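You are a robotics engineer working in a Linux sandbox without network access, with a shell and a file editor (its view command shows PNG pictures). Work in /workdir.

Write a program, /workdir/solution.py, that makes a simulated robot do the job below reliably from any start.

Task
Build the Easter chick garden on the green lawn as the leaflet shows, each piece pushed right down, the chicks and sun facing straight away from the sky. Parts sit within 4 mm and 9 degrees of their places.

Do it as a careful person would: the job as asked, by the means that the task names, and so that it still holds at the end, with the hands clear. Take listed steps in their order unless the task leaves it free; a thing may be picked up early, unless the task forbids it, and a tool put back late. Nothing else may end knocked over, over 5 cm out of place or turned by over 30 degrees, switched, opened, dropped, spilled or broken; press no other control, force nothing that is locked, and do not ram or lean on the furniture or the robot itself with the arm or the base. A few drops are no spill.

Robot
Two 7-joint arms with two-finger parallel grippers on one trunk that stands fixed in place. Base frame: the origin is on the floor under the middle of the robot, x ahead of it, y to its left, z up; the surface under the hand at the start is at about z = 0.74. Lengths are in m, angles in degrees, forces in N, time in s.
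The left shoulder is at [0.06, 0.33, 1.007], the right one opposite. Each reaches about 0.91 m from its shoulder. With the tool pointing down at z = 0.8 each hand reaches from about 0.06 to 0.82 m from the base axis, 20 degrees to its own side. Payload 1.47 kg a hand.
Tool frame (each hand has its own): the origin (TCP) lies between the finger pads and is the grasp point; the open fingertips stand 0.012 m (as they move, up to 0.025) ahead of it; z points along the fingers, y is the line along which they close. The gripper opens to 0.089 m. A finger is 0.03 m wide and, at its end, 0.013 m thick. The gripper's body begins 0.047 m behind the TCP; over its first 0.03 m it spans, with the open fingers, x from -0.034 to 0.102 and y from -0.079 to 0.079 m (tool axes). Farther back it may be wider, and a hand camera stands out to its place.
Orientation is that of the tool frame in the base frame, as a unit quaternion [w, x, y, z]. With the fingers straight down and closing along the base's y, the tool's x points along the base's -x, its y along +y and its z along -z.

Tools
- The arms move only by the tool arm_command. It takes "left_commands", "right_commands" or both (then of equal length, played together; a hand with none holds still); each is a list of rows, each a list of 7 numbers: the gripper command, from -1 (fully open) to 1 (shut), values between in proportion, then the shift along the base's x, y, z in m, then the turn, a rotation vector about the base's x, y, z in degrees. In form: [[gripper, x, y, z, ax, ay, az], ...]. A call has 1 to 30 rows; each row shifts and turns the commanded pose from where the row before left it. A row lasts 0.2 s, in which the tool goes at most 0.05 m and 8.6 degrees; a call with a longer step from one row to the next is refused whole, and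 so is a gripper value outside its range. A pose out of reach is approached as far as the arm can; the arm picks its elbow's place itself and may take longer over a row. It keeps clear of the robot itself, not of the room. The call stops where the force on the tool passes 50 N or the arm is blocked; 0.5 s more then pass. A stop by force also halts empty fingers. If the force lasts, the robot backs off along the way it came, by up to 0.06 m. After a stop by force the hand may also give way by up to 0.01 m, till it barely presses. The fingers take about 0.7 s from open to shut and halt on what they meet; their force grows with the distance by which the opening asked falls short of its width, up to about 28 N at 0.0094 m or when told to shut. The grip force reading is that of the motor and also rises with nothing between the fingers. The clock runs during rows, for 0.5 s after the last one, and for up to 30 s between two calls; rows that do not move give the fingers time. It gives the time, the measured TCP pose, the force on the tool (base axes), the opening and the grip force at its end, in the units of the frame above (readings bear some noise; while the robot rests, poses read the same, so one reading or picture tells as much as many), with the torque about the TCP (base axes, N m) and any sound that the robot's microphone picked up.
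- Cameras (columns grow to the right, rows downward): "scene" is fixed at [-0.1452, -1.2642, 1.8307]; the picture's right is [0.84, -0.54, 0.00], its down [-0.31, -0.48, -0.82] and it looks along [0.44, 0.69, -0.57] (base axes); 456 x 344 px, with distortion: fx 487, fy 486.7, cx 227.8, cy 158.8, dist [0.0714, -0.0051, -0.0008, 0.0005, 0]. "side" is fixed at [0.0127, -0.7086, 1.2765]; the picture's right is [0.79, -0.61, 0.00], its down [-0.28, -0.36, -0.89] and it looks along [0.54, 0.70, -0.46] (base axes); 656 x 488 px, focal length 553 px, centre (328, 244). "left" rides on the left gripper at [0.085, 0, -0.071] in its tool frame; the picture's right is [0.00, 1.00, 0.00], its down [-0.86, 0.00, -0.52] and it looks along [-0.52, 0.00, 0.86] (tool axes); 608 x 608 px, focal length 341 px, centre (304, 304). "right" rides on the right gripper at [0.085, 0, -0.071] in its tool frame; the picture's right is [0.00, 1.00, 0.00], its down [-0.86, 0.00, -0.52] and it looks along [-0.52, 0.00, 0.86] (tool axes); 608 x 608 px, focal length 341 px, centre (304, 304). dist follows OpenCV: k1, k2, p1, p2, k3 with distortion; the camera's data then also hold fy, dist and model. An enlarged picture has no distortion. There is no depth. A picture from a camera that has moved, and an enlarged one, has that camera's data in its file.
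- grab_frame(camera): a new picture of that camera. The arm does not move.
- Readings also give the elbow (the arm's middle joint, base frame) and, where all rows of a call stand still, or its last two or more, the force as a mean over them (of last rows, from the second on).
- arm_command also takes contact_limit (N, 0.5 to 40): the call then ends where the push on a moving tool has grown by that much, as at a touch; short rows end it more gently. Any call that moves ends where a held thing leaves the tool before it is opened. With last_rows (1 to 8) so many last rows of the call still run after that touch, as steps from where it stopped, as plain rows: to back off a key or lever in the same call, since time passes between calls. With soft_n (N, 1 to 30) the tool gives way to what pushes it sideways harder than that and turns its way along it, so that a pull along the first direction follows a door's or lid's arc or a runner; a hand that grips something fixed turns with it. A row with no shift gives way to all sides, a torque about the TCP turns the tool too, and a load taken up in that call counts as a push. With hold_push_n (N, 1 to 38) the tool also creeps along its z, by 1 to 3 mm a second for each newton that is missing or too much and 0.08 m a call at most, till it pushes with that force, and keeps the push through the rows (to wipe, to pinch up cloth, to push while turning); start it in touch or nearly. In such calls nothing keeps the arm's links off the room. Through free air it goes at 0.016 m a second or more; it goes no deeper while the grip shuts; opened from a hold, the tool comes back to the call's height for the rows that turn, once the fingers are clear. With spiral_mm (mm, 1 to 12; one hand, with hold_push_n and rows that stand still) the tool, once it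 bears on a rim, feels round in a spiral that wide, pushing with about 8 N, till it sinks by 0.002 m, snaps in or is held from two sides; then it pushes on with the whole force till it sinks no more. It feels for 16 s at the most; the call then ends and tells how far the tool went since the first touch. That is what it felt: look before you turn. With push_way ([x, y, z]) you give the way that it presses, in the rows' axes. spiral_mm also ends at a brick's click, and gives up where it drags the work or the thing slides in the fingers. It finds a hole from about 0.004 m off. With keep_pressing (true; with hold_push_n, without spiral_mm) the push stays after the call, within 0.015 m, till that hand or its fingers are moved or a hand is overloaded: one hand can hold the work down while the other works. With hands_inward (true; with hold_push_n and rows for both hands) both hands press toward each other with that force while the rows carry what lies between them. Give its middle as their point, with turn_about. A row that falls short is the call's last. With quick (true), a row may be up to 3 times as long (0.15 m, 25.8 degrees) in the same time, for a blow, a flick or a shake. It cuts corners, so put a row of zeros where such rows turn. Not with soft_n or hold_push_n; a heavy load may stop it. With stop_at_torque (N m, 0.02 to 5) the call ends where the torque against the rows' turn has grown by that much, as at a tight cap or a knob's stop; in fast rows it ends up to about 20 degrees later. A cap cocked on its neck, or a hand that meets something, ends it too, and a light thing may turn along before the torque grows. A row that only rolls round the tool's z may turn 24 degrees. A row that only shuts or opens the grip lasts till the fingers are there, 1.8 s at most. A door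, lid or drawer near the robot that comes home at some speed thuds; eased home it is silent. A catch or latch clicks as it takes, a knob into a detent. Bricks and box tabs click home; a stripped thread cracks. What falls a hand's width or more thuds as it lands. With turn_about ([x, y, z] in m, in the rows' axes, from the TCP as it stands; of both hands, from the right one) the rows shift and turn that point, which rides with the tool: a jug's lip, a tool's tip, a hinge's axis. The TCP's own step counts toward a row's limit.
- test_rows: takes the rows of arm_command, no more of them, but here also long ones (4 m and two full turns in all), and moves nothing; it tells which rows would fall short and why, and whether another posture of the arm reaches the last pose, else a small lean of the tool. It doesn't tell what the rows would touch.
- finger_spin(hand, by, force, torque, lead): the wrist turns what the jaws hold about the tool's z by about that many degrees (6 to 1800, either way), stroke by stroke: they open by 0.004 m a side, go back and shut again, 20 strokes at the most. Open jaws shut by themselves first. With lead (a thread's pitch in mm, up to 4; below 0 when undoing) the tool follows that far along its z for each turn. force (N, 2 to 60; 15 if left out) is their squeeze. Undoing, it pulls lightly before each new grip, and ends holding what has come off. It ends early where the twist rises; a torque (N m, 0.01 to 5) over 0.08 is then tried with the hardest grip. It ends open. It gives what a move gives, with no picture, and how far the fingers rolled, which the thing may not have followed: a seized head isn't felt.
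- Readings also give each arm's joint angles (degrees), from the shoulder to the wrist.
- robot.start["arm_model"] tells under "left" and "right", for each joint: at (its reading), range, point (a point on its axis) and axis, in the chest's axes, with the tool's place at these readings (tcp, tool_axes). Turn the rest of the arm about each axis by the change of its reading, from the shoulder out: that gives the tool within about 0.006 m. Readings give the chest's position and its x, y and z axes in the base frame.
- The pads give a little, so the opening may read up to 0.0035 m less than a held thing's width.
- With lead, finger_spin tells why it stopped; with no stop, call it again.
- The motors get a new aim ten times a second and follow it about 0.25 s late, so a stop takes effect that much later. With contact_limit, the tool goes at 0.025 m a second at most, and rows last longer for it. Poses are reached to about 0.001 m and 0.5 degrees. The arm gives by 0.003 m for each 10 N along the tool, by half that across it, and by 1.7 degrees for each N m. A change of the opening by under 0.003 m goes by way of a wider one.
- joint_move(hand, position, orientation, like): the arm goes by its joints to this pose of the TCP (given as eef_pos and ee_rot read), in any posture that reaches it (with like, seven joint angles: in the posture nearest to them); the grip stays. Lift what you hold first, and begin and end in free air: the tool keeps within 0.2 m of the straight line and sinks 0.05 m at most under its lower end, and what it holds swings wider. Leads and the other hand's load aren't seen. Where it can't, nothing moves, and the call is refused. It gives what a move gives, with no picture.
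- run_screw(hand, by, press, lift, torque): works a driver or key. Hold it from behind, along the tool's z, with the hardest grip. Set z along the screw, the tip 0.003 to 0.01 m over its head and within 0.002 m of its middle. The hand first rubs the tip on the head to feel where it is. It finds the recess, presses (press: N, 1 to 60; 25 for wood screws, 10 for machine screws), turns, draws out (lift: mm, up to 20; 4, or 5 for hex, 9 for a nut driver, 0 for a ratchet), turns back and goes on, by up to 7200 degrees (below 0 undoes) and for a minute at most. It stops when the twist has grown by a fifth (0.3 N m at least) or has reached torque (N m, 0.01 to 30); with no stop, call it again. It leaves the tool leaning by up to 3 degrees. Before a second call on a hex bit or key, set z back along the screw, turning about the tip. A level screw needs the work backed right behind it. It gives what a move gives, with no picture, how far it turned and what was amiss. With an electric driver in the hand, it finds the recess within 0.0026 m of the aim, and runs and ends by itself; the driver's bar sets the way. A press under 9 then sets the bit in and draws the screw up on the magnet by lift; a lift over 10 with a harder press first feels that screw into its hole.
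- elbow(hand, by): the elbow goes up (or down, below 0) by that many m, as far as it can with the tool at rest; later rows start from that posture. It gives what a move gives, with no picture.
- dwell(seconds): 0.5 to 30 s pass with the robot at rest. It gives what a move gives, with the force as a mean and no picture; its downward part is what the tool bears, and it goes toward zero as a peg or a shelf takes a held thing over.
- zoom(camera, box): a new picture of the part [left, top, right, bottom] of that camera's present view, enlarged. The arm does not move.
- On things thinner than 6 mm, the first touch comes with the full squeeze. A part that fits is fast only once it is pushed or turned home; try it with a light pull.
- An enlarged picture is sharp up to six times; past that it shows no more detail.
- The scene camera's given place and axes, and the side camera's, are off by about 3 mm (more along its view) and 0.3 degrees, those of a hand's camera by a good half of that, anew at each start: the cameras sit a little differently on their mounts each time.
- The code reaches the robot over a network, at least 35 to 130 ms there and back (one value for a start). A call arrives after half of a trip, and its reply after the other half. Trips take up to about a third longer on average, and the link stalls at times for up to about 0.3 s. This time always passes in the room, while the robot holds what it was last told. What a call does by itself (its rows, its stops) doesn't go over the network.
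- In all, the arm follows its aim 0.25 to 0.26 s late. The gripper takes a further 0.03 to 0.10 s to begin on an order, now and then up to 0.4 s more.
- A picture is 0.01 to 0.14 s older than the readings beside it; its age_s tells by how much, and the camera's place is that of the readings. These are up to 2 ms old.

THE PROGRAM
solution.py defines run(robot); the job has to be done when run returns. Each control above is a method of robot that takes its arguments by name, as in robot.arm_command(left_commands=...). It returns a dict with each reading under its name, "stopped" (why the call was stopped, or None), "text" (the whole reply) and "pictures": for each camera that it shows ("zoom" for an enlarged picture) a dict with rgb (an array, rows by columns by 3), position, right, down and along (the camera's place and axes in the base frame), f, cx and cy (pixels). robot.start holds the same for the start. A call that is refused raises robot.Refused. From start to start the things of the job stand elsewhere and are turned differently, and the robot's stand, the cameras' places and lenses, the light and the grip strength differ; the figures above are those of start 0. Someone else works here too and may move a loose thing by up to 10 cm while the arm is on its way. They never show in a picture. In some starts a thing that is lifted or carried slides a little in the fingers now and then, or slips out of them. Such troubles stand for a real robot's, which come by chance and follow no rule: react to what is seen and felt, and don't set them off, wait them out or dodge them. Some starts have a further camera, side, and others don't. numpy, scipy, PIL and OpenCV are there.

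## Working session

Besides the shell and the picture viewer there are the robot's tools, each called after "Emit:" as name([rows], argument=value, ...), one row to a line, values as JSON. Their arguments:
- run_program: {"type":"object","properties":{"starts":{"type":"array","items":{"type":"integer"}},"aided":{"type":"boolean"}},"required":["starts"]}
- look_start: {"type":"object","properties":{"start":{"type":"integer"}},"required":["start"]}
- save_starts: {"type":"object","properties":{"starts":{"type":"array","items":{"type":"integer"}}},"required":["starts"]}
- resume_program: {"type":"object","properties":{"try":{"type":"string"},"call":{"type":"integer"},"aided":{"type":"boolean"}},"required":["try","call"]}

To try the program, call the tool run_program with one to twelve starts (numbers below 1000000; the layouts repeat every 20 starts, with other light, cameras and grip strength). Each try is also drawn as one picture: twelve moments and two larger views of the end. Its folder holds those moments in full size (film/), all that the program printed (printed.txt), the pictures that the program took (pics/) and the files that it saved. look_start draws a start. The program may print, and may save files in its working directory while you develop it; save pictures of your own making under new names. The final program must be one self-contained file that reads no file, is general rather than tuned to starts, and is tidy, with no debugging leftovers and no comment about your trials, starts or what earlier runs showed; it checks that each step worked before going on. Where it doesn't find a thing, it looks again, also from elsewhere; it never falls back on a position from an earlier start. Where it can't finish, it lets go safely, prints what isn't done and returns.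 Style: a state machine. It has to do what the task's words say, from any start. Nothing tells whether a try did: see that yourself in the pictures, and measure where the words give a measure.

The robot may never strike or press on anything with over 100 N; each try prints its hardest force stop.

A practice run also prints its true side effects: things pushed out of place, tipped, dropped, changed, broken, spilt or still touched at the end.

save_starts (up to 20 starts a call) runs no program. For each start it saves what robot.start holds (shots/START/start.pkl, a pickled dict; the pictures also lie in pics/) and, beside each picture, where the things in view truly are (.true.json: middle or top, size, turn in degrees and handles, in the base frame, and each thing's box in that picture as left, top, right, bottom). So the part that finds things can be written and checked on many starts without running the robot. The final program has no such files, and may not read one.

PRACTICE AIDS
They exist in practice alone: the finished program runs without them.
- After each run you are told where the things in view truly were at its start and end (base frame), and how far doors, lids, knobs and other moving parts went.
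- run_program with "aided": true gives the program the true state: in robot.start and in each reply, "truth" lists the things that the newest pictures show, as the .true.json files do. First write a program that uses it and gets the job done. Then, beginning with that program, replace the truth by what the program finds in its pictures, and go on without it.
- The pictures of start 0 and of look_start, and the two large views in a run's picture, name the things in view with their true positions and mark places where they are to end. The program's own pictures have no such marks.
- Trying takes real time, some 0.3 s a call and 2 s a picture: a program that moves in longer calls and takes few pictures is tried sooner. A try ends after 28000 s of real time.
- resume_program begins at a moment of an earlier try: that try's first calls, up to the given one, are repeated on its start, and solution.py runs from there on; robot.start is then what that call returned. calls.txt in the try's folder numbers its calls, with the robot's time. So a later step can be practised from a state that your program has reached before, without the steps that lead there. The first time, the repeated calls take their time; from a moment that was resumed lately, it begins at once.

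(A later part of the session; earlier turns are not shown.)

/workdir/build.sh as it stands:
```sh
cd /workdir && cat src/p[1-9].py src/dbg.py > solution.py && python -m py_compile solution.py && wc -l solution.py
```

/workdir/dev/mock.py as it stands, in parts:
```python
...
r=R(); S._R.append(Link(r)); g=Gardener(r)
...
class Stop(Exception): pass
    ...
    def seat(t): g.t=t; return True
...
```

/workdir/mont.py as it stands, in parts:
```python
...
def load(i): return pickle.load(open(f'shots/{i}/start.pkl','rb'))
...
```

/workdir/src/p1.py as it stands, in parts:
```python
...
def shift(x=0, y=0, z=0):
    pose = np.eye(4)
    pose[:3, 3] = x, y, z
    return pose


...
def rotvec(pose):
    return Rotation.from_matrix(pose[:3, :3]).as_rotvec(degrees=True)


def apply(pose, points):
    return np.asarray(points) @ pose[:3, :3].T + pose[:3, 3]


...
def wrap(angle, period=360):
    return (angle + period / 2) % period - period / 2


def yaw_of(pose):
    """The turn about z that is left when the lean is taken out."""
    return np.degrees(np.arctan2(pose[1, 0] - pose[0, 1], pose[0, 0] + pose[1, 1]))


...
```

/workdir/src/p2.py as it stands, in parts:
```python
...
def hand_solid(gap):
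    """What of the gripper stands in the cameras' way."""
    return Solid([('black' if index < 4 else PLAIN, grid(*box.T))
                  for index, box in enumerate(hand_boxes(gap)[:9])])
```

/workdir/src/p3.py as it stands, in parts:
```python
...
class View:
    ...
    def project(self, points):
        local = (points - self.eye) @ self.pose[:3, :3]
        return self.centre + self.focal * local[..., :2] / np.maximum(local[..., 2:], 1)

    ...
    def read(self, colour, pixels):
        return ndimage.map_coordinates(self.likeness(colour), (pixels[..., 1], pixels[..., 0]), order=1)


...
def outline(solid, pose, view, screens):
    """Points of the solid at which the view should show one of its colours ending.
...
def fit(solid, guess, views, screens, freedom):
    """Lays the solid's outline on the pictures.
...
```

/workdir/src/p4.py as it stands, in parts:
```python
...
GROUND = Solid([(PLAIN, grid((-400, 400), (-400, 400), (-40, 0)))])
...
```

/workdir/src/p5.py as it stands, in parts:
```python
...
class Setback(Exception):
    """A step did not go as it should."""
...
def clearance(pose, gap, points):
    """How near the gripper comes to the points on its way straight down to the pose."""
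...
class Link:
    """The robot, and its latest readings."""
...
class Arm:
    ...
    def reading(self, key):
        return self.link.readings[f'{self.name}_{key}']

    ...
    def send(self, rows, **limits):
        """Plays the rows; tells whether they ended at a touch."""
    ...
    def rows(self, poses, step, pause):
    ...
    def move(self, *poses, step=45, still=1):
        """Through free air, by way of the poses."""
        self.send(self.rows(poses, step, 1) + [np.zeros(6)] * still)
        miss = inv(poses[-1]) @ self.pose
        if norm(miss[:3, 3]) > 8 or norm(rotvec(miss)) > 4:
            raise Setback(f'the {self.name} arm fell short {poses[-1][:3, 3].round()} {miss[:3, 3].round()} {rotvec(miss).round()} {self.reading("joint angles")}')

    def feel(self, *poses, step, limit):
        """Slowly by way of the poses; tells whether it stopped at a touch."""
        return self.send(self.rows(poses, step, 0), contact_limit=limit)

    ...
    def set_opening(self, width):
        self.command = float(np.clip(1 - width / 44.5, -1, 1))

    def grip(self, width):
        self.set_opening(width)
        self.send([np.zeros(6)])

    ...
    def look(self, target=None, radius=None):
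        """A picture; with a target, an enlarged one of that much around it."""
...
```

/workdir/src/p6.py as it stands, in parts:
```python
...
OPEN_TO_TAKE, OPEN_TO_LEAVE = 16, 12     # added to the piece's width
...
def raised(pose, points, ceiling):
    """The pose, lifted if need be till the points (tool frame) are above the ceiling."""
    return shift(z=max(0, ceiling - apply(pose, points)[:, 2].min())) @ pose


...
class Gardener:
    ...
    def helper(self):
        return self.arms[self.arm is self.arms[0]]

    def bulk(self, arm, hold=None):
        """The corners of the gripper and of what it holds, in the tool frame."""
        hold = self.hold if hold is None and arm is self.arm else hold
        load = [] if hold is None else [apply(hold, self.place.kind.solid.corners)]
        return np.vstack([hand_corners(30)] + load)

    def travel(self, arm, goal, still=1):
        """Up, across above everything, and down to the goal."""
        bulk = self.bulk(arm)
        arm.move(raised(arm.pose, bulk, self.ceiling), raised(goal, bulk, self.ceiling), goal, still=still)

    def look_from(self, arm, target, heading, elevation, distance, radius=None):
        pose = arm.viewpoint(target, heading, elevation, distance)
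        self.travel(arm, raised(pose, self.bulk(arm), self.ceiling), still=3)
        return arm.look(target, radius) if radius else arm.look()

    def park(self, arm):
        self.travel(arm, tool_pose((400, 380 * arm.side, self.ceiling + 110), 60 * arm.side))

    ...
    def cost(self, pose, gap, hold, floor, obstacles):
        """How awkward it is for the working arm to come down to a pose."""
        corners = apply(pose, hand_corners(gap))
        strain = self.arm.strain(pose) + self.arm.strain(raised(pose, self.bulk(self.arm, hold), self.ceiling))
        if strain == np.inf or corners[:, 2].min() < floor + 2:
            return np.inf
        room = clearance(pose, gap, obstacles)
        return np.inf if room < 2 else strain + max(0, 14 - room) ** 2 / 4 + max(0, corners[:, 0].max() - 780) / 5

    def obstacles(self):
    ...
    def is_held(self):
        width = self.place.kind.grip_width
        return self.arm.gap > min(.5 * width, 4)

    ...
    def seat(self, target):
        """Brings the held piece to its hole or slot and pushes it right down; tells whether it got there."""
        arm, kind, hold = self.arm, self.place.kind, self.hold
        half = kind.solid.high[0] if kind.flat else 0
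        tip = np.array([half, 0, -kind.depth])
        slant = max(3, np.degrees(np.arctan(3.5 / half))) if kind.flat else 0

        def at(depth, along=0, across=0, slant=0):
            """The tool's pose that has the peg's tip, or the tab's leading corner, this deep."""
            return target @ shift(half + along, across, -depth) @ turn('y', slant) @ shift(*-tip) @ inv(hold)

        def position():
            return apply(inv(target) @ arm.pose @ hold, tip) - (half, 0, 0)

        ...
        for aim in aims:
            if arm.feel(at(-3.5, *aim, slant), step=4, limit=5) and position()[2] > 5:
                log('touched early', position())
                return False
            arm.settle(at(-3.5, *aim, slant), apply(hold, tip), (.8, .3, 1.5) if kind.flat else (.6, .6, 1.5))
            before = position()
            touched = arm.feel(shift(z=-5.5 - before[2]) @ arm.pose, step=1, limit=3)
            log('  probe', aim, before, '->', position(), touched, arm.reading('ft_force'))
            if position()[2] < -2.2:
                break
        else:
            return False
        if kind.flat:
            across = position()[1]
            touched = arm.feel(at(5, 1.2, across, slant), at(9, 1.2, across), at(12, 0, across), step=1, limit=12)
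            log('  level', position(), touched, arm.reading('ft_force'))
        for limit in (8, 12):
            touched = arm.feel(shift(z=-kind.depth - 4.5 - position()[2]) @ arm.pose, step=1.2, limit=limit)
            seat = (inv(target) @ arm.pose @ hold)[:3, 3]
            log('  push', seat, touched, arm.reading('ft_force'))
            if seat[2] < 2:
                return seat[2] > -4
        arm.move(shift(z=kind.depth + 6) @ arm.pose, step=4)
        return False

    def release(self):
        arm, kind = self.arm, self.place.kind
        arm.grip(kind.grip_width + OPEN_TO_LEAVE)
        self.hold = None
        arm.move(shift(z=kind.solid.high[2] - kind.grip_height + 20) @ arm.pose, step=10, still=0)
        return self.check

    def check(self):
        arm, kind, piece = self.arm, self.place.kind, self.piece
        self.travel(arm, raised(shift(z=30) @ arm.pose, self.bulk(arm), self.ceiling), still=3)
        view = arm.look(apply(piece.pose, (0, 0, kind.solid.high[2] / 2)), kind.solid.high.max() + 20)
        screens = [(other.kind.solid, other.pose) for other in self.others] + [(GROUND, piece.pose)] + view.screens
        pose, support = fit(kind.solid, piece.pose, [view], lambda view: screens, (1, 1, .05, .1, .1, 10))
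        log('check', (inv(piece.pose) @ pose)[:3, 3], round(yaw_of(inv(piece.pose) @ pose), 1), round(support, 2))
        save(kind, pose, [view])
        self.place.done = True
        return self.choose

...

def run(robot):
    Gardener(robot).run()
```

View /workdir/v/a.png

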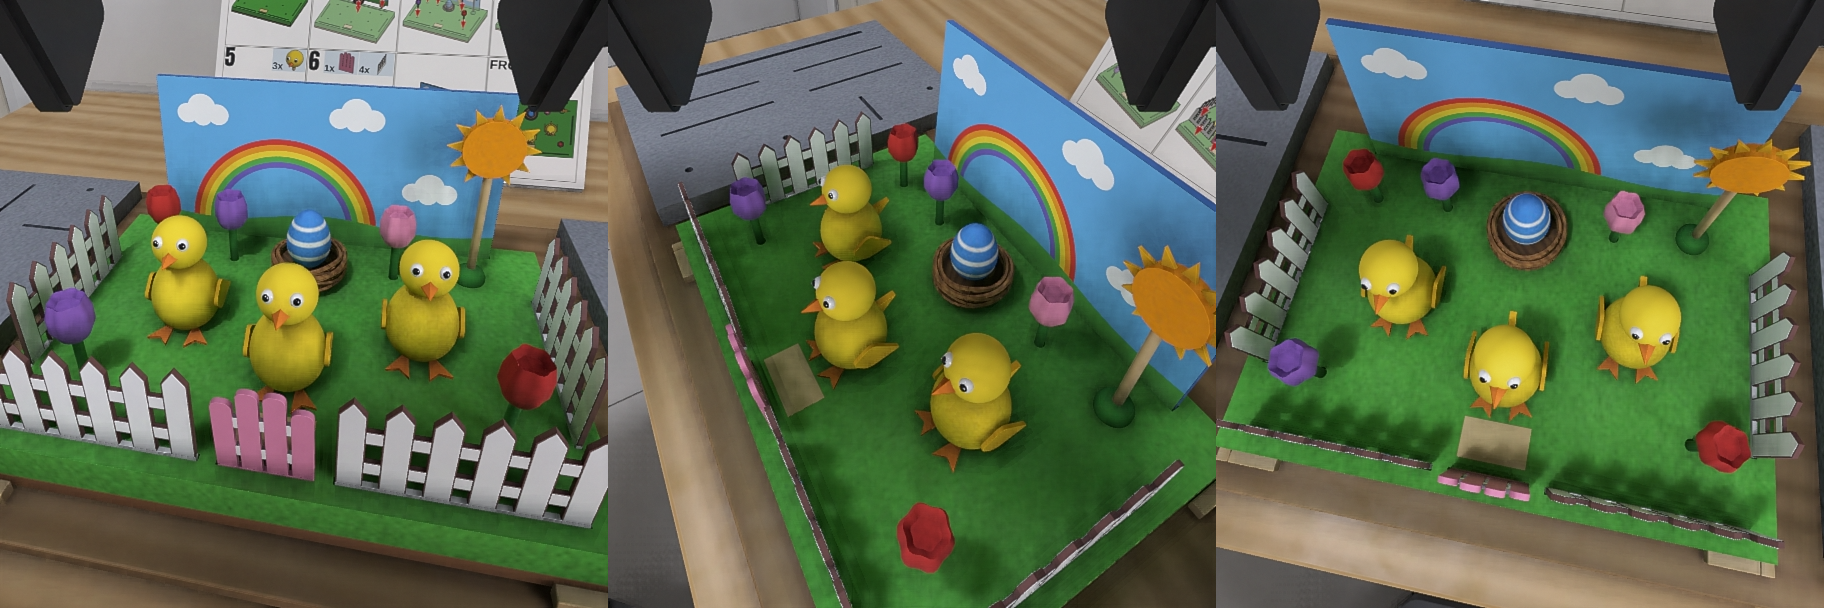

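```bash
cd /workdir && sed -n '1,3p;425,445p' runs/012_start26/calls.txt | cut -c1-200; sed -n '26,95p' <(grep -v "^ *[0-9]* \(pick\|gap\|insert\)" runs/012_start27/log.txt) | grep "==\|held\|push\|check" | cut -c1-90 | paste - - - - | cut -c1-260; python - <<'E'
import glob,cv2,numpy as np
f=sorted(glob.glob('/workdir/runs/012_start26/fit_*wicket.jpg'))+['/workdir/runs/012_start26/fit_0967.4_fencepanel.jpg']
ims=[cv2.resize(cv2.imread(x),None,fx=.6,fy=.6,interpolation=cv2.INTER_AREA) for x in f]
cv2.imwrite('/workdir/v/a.png',np.vstack([np.hstack(ims[:2]),np.hstack(ims[2:])]))
E
```

```text
1 3.0 s arm_command
2 6.0 s arm_command
3 9.6 s arm_command
425 892.4 s arm_command
426 894.6 s arm_command
427 898.4 s arm_command
428 898.5 s zoom
429 902.8 s arm_command
430 902.9 s zoom
431 906.6 s arm_command
432 908.2 s arm_command
433 909.2 s arm_command
434 910.2 s arm_command
435 911.5 s arm_command
436 912.3 s arm_command
437 913.3 s arm_command
438 914.3 s arm_command
439 915.8 s arm_command
440 916.6 s arm_command
441 917.6 s arm_command
442 918.6 s arm_command
443 921.2 s arm_command
444 927.0 s arm_command
445 928.9 s arm_command
   288 check [0.  3.2 0. ] -0.1 0.81	   288 == red tulip right [-112.   60.    0.]	   333 held [ 0.2 -0.1 -0.9] [-0.3 -0.7  0. ] 0.89 gap 22.2	   346   push [-0.2 -0.  -1.8] False [0.3, -0.8, 2.2]
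   350 check [-0.5  0.5 -0. ] -0.2 0.6	   350 == purple tulip right [-62.  62.   0.]	   375 held [ 0.1 -0.2 -1.1] [-0.1 -0.7 -0. ] 0.9 gap 22.2	   388   push [ 0.3 -0.1 -1.7] False [-1.1, -1.3, 4.9]
   393 check [-0.1  0.2 -0. ] 2.1 0.42	   393 == pink tulip right [55. 60.  0.]	   418 held [-0.2  0.2 -0.1] [-0.3 -0.5 -0. ] 0.88 gap 22.4	   434   push [ 0.4  0.2 -1.3] False [-1.4, -0.4, 2.8]
   439 check [-0.5 -0.   0. ] -0.5 0.46	   439 == purple tulip right [-112.  -60.    0.]	   465 held [ 0.1 -0.3 -1.6] [-0.2 -0.8  0. ] 0.89 gap 22.4	   477   push [-0.2 -0.3 -1.6] False [-1.1, -1.0, 3.2]
   482 check [-0.   0.7 -0. ] -0.4 0.26	   482 == red tulip right [112. -60.   0.]	   505 held [0.2 0.7 0. ] [0.5 1.1 0. ] 0.89 gap 22.6	   517   push [-0.3 -0.2 -1.6] False [-1.0, -0.6, 4.2]
   522 check [ 1.8 -2.6  0. ] 2.0 0.6	   522 == chick body right [-72.  -5.   0.]	   545 held [ 0.6  0.5 -0.8] [-0.1  0.1 -1. ] 0.89 gap 46.1	   557   push [-0.   0.7  9.9] True [-0.1, 0.1, -0.1]
   560   push [ 0.1  0.4 -1.7] False [-1.7, -2.4, 4.8]	   566 check [-0.4  0.6  0. ] 1.4 0.81	   566 == chick body right [72. -5.  0.]	   591 held [ 0.  -0.3 -1.3] [-0.2 -0.5 -0.2] 0.83 gap 45.7
   605   push [-0.1 -0.1 -1. ] False [-2.1, -0.7, 4.4]	   611 check [-0.6 -0.8  0. ] 0.4 0.78	   611 == chick body right [  0. -40.   0.]	   634 held [ 0.6 -0.4 -2.7] [-0.4 -0.6 -1.5] 0.89 gap 45.8
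   647   push [-0.2  0.6 10.3] True [0.2, 0.0, 0.4]	   650   push [-0.   0.3 -1.7] False [-2.5, -1.4, 3.3]	   656 check [-0.5  0.2 -0. ] 1.7 0.7	   656 == chick head right [-72.   -5.   44.3]
   681 held [-0.1 -0.6 -0.6] [1.2 1.1 0.1] 0.88 gap 30.0	   696   push [-0.8  0.8 -1.1] False [-0.7, 0.7, 4.6]	   701 check [-0.6  0.4 -0. ] 0.1 0.56	   701 == chick head right [72.  -5.  44.3]
   724 held [ 0.2 -0.3 -0.9] [ 0.9 -0.2  0.2] 0.88 gap 30.0	   738   push [-0.1  1.5 -2. ] False [-0.2, 0.1, 6.1]	   743 check [-0.3  0.5  0. ] -0.5 0.54	   743 == chick head right [  0.  -40.   44.3]
   769 held [ 0.4  0.2 -0.8] [-0.6 -2.4 -0.4] 0.87 gap 30.3	   781   push [-0.5  1.3 -1.7] False [0.1, -0.3, 3.7]	   787 check [-0.2  0.7  0. ] -0.8 0.56	   787 == wicket left [  0. -98.   0.]
   823 held [-0.1 -0.3  1. ] [ 0.2 -0.3  0.1] 0.87 gap 2.9	   842   push [0.6 0.  0.5] True [-1.1, 0.4, 1.3]	   847 check [ 0.1 -2.1  0. ] 0.1 0.66	   847 == fence panel left [-88. -98.   0.]
   869 held [-1.1  0.2 -4.7] [0.1 0.7 0.1] 0.77 gap 2.7			
```

View /workdir/v/a.png

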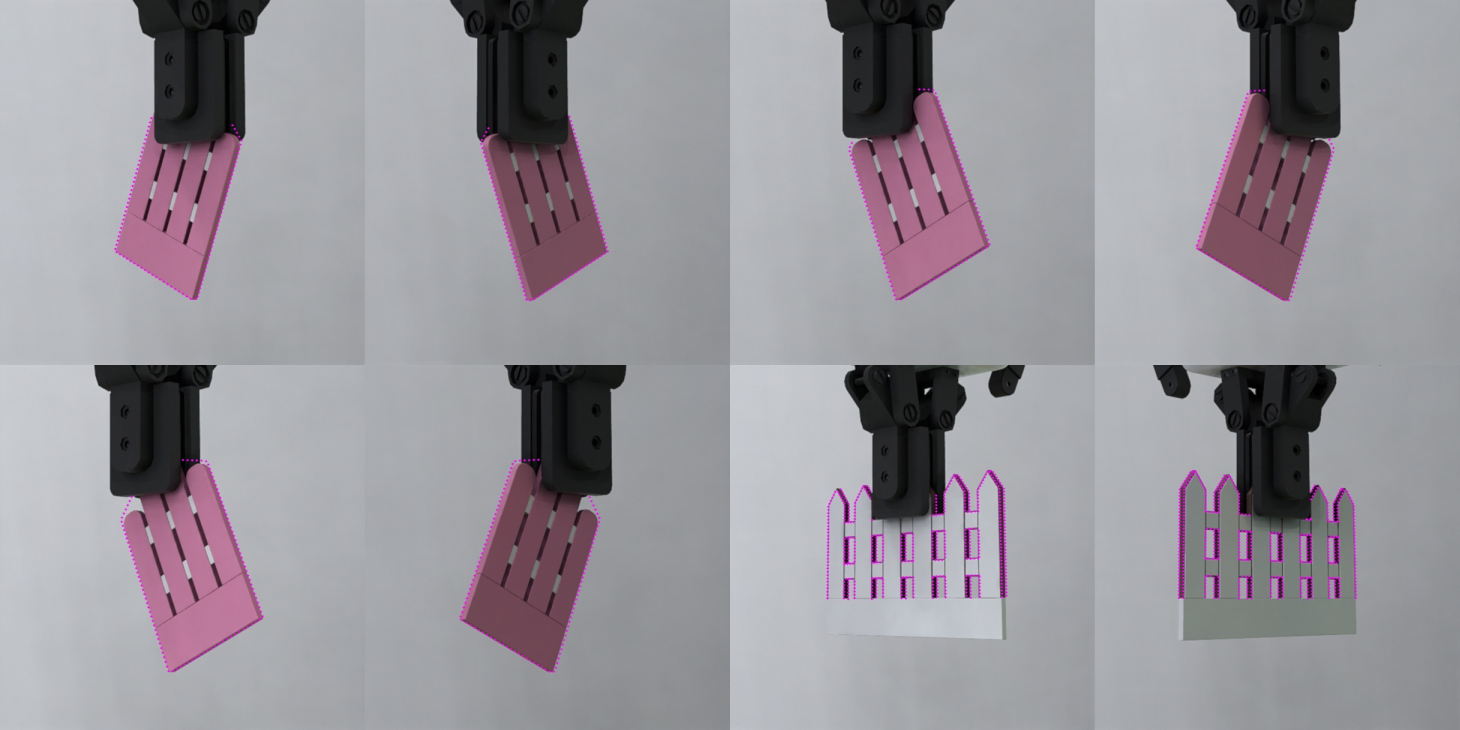

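```bash
cd /workdir && ls shots/*/ | head -20; f=$(ls shots/0/pics/*scene*.true.json | head -1); python -c "
import json;d=json.load(open('$f'));print(type(d),len(d));print(json.dumps(d)[:900])"; ls runs; cat dev/mock.py | head -70
```

```text
shots/0/:
pics
start.pkl

shots/1/:
pics
start.pkl

shots/10/:
pics
start.pkl

shots/11/:
pics
start.pkl

shots/12/:
pics
start.pkl

<class 'dict'> 2
{"time_s": 0.0, "things": [{"name": "sky backdrop", "centre": [0.58, 0.367, 0.822], "size": [0.25, 0.005, 0.14], "yaw": 0.0, "tilt": 1, "foot_top_z": [0.752, 0.892], "box": [134, 95, 189, 137]}, {"name": "foam sun", "centre": [0.71, 0.215, 0.825], "size": [0.056, 0.022, 0.142], "yaw": -90.0, "tilt": 0, "foot_top_z": [0.754, 0.896], "box": [203, 108, 210, 137]}, {"name": "picket panel", "centre": [0.655, 0.321, 0.787], "size": [0.11, 0.003, 0.071], "yaw": 0.0, "tilt": 2, "foot_top_z": [0.752, 0.823], "box": [171, 114, 194, 127]}, {"name": "picket panel", "centre": [0.505, 0.321, 0.787], "size": [0.11, 0.003, 0.071], "yaw": 0.0, "tilt": 2, "foot_top_z": [0.752, 0.823], "box": [137, 126, 163, 143]}, {"name": "picket panel", "centre": [0.655, 0.276, 0.787], "size": [0.11, 0.003, 0.071], "yaw": 0.0, "tilt": 2, "foot_top_z": [0.752, 0.823], "box": [178, 119, 200, 136]}, {"name": "picket panel"
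002_start0
003_start4
004_start4
005_start4
006_start4
007_start4
008_start4
009_start4
010_start20
010_start21
010_start22
010_start23
011_start24
011_start25
012_start26
012_start27
import sys,pickle,numpy as np,os
os.chdir('/tmp'); sys.path.insert(0,'/workdir'); sys.path.insert(0,'/workdir/dev')
import solution as S
from solution import *
class R:
    def __init__(s):
        s.start=pickle.load(open('/workdir/shots/0/start.pkl','rb'))
r=R(); S._R.append(Link(r)); g=Gardener(r)
def P_(x, y, yaw): return shift(x, y, 768) @ turn('z', yaw)
TRUE = [(SKY, P_(580, 367, 0)), (SUN, P_(710, 215, -90)), (WICKET, P_(639, 215, -90)), (NEST, P_(550, 212, -90)), (EGG, P_(460, 212, -90))] + [(PANEL, P_(x, y, 0)) for x in (505, 655) for y in (276, 321)] \
  + [(c, P_(x, -405, -90)) for c, x in zip((RED,PURPLE,PURPLE,RED,PINK), (456, 518, 580, 642, 704))] + [(BODY, P_(x, -262, a - 90)) for x, a in ((470, 20), (570, -35), (670, 10))] + [(HEAD, P_(x, -340, a - 90)) for x, a in ((470, -30), (570, 15), (670, -50))]
g.pieces=[Piece(*t) for t in TRUE]; g.ceiling=925.5
for a in g.arms: a.lawn=shift(545,-25,781)@turn('z',-90); a.watch_error=np.zeros(3); print(a.heading)
g.take_post=lambda a:None
class Stop(Exception): pass
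def tr(arm,goal,still=1):
    f=sys._getframe(1).f_locals; g.got=f; raise Stop
g.travel=tr
import time
for p in g.places:
    g.choose(); t0=time.time()
    try: g.pick()
    except Stop: pass
    except Setback as e: print(p.kind.name,e); p.done=True; continue
    f=g.got; g.hold=inv(f['grasp']); ob=g.obstacles(); G=g.piece.pose@f['grasp']
    def seat(t): g.t=t; return True
    g.seat=seat; g.insert(); T=g.t@f['grasp']
    print(f"{p.kind.name:13s} {g.arm.name:5s} from {G[:2,3].round()} pitch {f['pitch']:3d} pick {g.arm.unwound(G,0):5.0f} room {clearance(G,p.kind.grip_width+16,ob):4.1f} place {g.arm.unwound(T,0):5.0f} room {clearance(T,p.kind.grip_width+12,g.obstacles()):4.1f} cost {f['cost']:.1f} {time.time()-t0:.1f}s")
    g.hold=None; p.done=True
```

```bash
cd /workdir && python - <<'E'
import re
s=open('src/p6.py').read()
s=s.replace('''        if strain == np.inf or corners[:, 2].min() < floor + 2:
            return np.inf
        room = clearance(pose, gap, obstacles)
        return np.inf if room < 2 else strain + max(0, 14 - room) ** 2 / 4 + max(0, corners[:, 0].max() - 780) / 5
''','''        under = corners[:, 2].min() - floor
        if strain == np.inf or under < 0 or (room := clearance(pose, gap, obstacles)) < .5:
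            return np.inf
        return strain + max(0, 14 - room) ** 2 / 4 + max(0, 6 - under) ** 2 + max(0, corners[:, 0].max() - 780) / 5
''')
s=s.replace('''            if position()[2] < -2.2:
                break
        else:''','''            if position()[2] < -2.2:
                break
            if position()[2] > 2 and aim != aims[0]:
                return False
        else:''')
s=s.replace('''            if seat[2] < 2:
                return seat[2] > -4
        arm.move(shift(z=kind.depth + 6) @ arm.pose, step=4)
        return False
''','''            if seat[2] < 2:
                break
        if -4 < seat[2] < kind.depth - 4.5:
            return True
        arm.move(shift(z=kind.depth + 6) @ arm.pose, step=4)
        return False
''')
s=s.replace('''slant = max(3, np.degrees(np.arctan(3.5 / half)))''','''slant = max(3, np.degrees(np.arctan(4.5 / half)))''')
s=s.replace('''        arm.grip(kind.grip_width + OPEN_TO_LEAVE)
        self.hold = None
        arm.move(''','''        if (load := arm.reading('ft_force')[2]) > 2:
            arm.send([np.r_[0, 0, .3 * load, 0, 0, 0], np.zeros(6), np.zeros(6)])
            log('  unload', arm.reading('ft_force'))
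        arm.grip(kind.grip_width + OPEN_TO_LEAVE)
        self.hold = None
        arm.move(''')
a=s.index('    def check(self):'); b=s.index('def run(robot):')
s=s[:a]+'''    def measure(self, place, views):
        piece = place.piece
        screens = [(other.kind.solid, other.pose) for other in self.pieces if other is not piece
                   and norm(other.pose[:3, 3] - piece.pose[:3, 3]) < 400] + [(GROUND, piece.pose)]
        pose, support = fit(piece.kind.solid, piece.pose, views, lambda view: screens + view.screens,
                            (1, 1, 3, 2, 2, 10 if piece.kind.period else .1))
        error = inv(piece.pose) @ pose
        log('check', piece.kind.name, error[:3, 3], rotvec(error), round(support, 2), truth(piece))
        return pose, support

    def check(self):
        arm, kind, piece = self.arm, self.place.kind, self.piece
        self.travel(arm, raised(shift(z=30) @ arm.pose, self.bulk(arm), self.ceiling), still=3)
        middle, radius = apply(piece.pose, (0, 0, kind.solid.high[2] / 2)), kind.solid.high.max() + 20
        views = [arm.look(middle, radius), self.helper.look(middle, radius)]
        views[1].pose = arm.lawn @ inv(self.helper.lawn) @ views[1].pose
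        views[1].screens.append((hand_solid(arm.gap), arm.pose))
        pose, support = self.measure(self.place, views)
        save(kind, pose, views)
        self.place.done = True
        return self.choose

    def recover(self):
        if self.place is None:
            return None
        arm = self.arm
        log('gap', arm.gap, 'at', arm.pose[:3, 3])
        self.place.tries = 9
        try:
            self.pieces.remove(self.piece)
            if self.hold is not None and self.is_held():
                self.travel(arm, shift(z=kind.depth + 3) @ self.piece.pose @ inv(self.hold)) if (kind := self.place.kind) else 0
                arm.feel(shift(z=-20) @ arm.pose, step=1.2, limit=5)
            self.hold = None
            arm.grip(self.place.kind.grip_width + OPEN_TO_LEAVE)
            self.travel(arm, raised(arm.pose, self.bulk(arm), self.ceiling))
            views = []
            for arm in self.arms:
                arm.set_opening(89)
                self.park(arm)
            for arm in self.arms:
                side = arm.side
                middle = arm.lawn[:3, 3]; tray = middle + (35, 335 * side, 10)
                for target, heading, elevation, distance in (
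                        (middle, 10, 60, 320), (middle, 180, 70, 300), (middle, 270, 55, 300),
                        (tray, 180, 70, 330), (tray, 90, 55, 330), (tray, 20, 65, 330)):
                    views.append(self.look_from(arm, target, heading * side, elevation, distance))
                self.park(arm)
            dump(self, views)
            self.arm = None
        except Setback as setback:
            log('again', setback)
        return self.choose

    def finish(self):
        self.place = None
        for arm in self.arms:
            arm.set_opening(89)
            self.park(arm)
        arm = self.arms[0]
        views = [self.look_from(arm, arm.lawn[:3, 3] + (0, 0, 20), heading, elevation, 330, 190)
                 for heading, elevation in ((10, 40), (60, 55), (10, 75))]
        dump(self, views)
        for place in self.places:
            if place.done:
                self.measure(place, views)
        self.park(arm)
        for place in self.places:
            if not place.done:
                print('Not done:', place.kind.name)
        return None


'''+s[b:]
open('src/p6.py','w').write(s)

s=open('src/p5.py').read()
s=s.replace('''        self.send(self.rows(poses, step, 1) + [np.zeros(6)] * still)
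        miss = inv(poses[-1]) @ self.pose
        if norm(miss[:3, 3]) > 8 or norm(rotvec(miss)) > 4:
            raise Setback(f'the {self.name} arm fell short {poses[-1][:3, 3].round()} {miss[:3, 3].round()} {rotvec(miss).round()} {self.reading("joint angles")}')
''','''        for way in (poses, poses[-1:]):
            self.send(self.rows(way, step, 1) + [np.zeros(6)] * still)
            miss = inv(poses[-1]) @ self.pose
            if norm(miss[:3, 3]) < 8 and norm(rotvec(miss)) < 4:
                return
            log('short', self.name, poses[-1][:3, 3], miss[:3, 3], rotvec(miss), self.reading('joint angles'))
        raise Setback(f'the {self.name} arm fell short')
''')
open('src/p5.py','w').write(s)
E
cat > src/dbg.py <<'E'



import pickle, copy
DEBUG = False
np.set_printoptions(precision=1, suppress=True, linewidth=400)
_R = []; _T = []; _TRUTH = [[]]
_run = run
class _Proxy:
    def __init__(s, r): s._r = r; s.start = r.start; s.Refused = r.Refused
    def __getattr__(s, name):
        def call(**kw):
            out = getattr(s._r, name)(**kw)
            _T.append((name, kw, {k: v for k, v in out.items() if k != 'pictures'}))
            if out.get('truth'): _TRUTH.append(out['truth'])
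            return out
        return call
def run(robot):
    _R.append(None); _init = Link.__init__
    def init(self, r): _init(self, r); _R[0] = self
    Link.__init__ = init
    try: _run(_Proxy(robot))
    finally:
        _f.close(); pickle.dump(_T, open('trace.pkl', 'wb'))
        print('end', _R[0].readings['clock'], 'setbacks', _N)
_f = open('log.txt', 'w'); _N = []
def log(*a):
    if a[0] == 'SETBACK': _N.append(str(a[2])[:50])
    print(f'{_R[0].readings["clock"]:6.0f} #{len(_T)}', *[round(x, 2) if isinstance(x, float) else x for x in a], file=_f, flush=True)
def truth(piece):
    try:
        mid = apply(piece.pose, (piece.kind.solid.low + piece.kind.solid.high) / 2)
        things = [t for T in _TRUTH[-3:][::-1] for t in (T['things'] if isinstance(T, dict) else T) if piece.kind.name.split()[-1] in t['name']]
        t = min(things, key=lambda t: round(norm(np.array(t['centre']) * 1000 - mid) / 15))
        return f"true {np.array(t['centre']) * 1000 - mid} yaw {wrap(t['yaw'] - yaw_of(piece.pose)):.0f} tilt {t['tilt']}"
    except Exception as e:
        return ''
def dump(g, views):
    pickle.dump(dict(views=[dict(rgb=v.rgb, pose=v.pose, f=v.focal, c=v.centre, screens=[p for _, p in v.screens]) for v in views],
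                     pieces=[(p.kind.name, p.pose) for p in g.pieces], lawn=[a.lawn for a in g.arms], kind=g.place and g.place.kind.name,
                     truth=_TRUTH[-len(views):]), open(f'dump_{_R[0].readings["clock"]:06.1f}.pkl', 'wb'))
def save(kind, pose, views):
    ims = []
    for v in views:
        im = v.rgb[..., ::-1].copy()
        P, o, c = outline(kind.solid, pose, v, v.screens)
        for u in v.project(apply(pose, P)): cv2.circle(im, tuple(int(x) for x in np.clip(u * 16, -1e5, 1e5)), 20, (255, 0, 255), -1, cv2.LINE_AA, 4)
        ims.append(im[::-1, ::-1])
    cv2.imwrite(f'fit_{_R[0].readings["clock"]:06.1f}_{kind.name.replace(" ", "")}.jpg', np.hstack(ims))
E
sh build.sh && python dev/mock.py 2>&1 | cut -c1-110
```

```text
1194 solution.py
1.0658141036401503e-14
-7.105427357601002e-15
nest          left  from [550. 212.] pitch   0 pick    90 room 16.5 place    -0 room 100.0 cost 2.4 2.5s
egg           left  from [460. 212.] pitch   0 pick    90 room 46.5 place    -0 room  7.9 cost 12.3 1.4s
sun           left  from [710. 223.] pitch -35 pick    90 room 52.6 place    90 room 94.3 cost 19.2 0.1s
sky           left  from [572. 367.] pitch -35 pick   180 room 49.8 place    90 room 46.9 cost 5.7 0.2s
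red tulip     right from [ 642. -401.] pitch  15 pick   -90 room 17.3 place    15 room 12.1 cost 2.7 1.8s
purple tulip  right from [ 580. -409.] pitch -15 pick   -90 room 17.3 place  -180 room  8.8 cost 8.6 2.5s
pink tulip    right from [ 700. -398.] pitch  35 pick   -60 room 16.8 place   -30 room  3.2 cost 33.9 2.3s
purple tulip  right from [ 518. -405.] pitch   0 pick   -90 room 18.2 place     0 room 94.2 cost 0.0 2.3s
red tulip     right from [ 456. -405.] pitch   0 pick   -90 room 37.3 place     0 room 69.9 cost 0.0 2.7s
chick body    right from [ 570. -262.] pitch   0 pick   -35 room 23.4 place     0 room 25.4 cost 0.3 0.3s
chick body    right from [ 464. -264.] pitch -25 pick  -160 room 18.9 place  -180 room 13.8 cost 3.5 0.3s
chick body    right from [ 670. -262.] pitch   0 pick  -170 room 18.3 place  -180 room 16.5 cost 0.7 0.4s
chick head    right from [ 570. -340.] pitch   0 pick  -150 room 57.7 place  -165 room 14.5 cost 0.3 0.8s
chick head    right from [ 470. -340.] pitch   0 pick   -45 room 100.0 place   -15 room 14.4 cost 0.2 1.1s
chick head    right from [ 670. -340.] pitch   0 pick   -65 room 100.0 place   -15 room 14.4 cost 0.1 1.4s
wicket        left  from [639. 215.] pitch   0 pick   270 room 43.5 place    90 room  8.7 cost 7.9 0.4s
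fence panel   left  from [505. 276.] pitch   0 pick   180 room 16.6 place    90 room 12.6 cost 0.9 0.3s
fence panel   left  from [505. 321.] pitch   0 pick   180 room 67.5 place    90 room 12.7 cost 0.8 0.2s
fence panel   left  from [655. 276.] pitch   0 pick   180 room 16.6 place    -0 room 23.2 cost 0.5 0.4s
fence panel   left  from [649. 321.] pitch -25 pick   180 room 100.0 place   180 room 22.8 cost 3.6 0.2s
```

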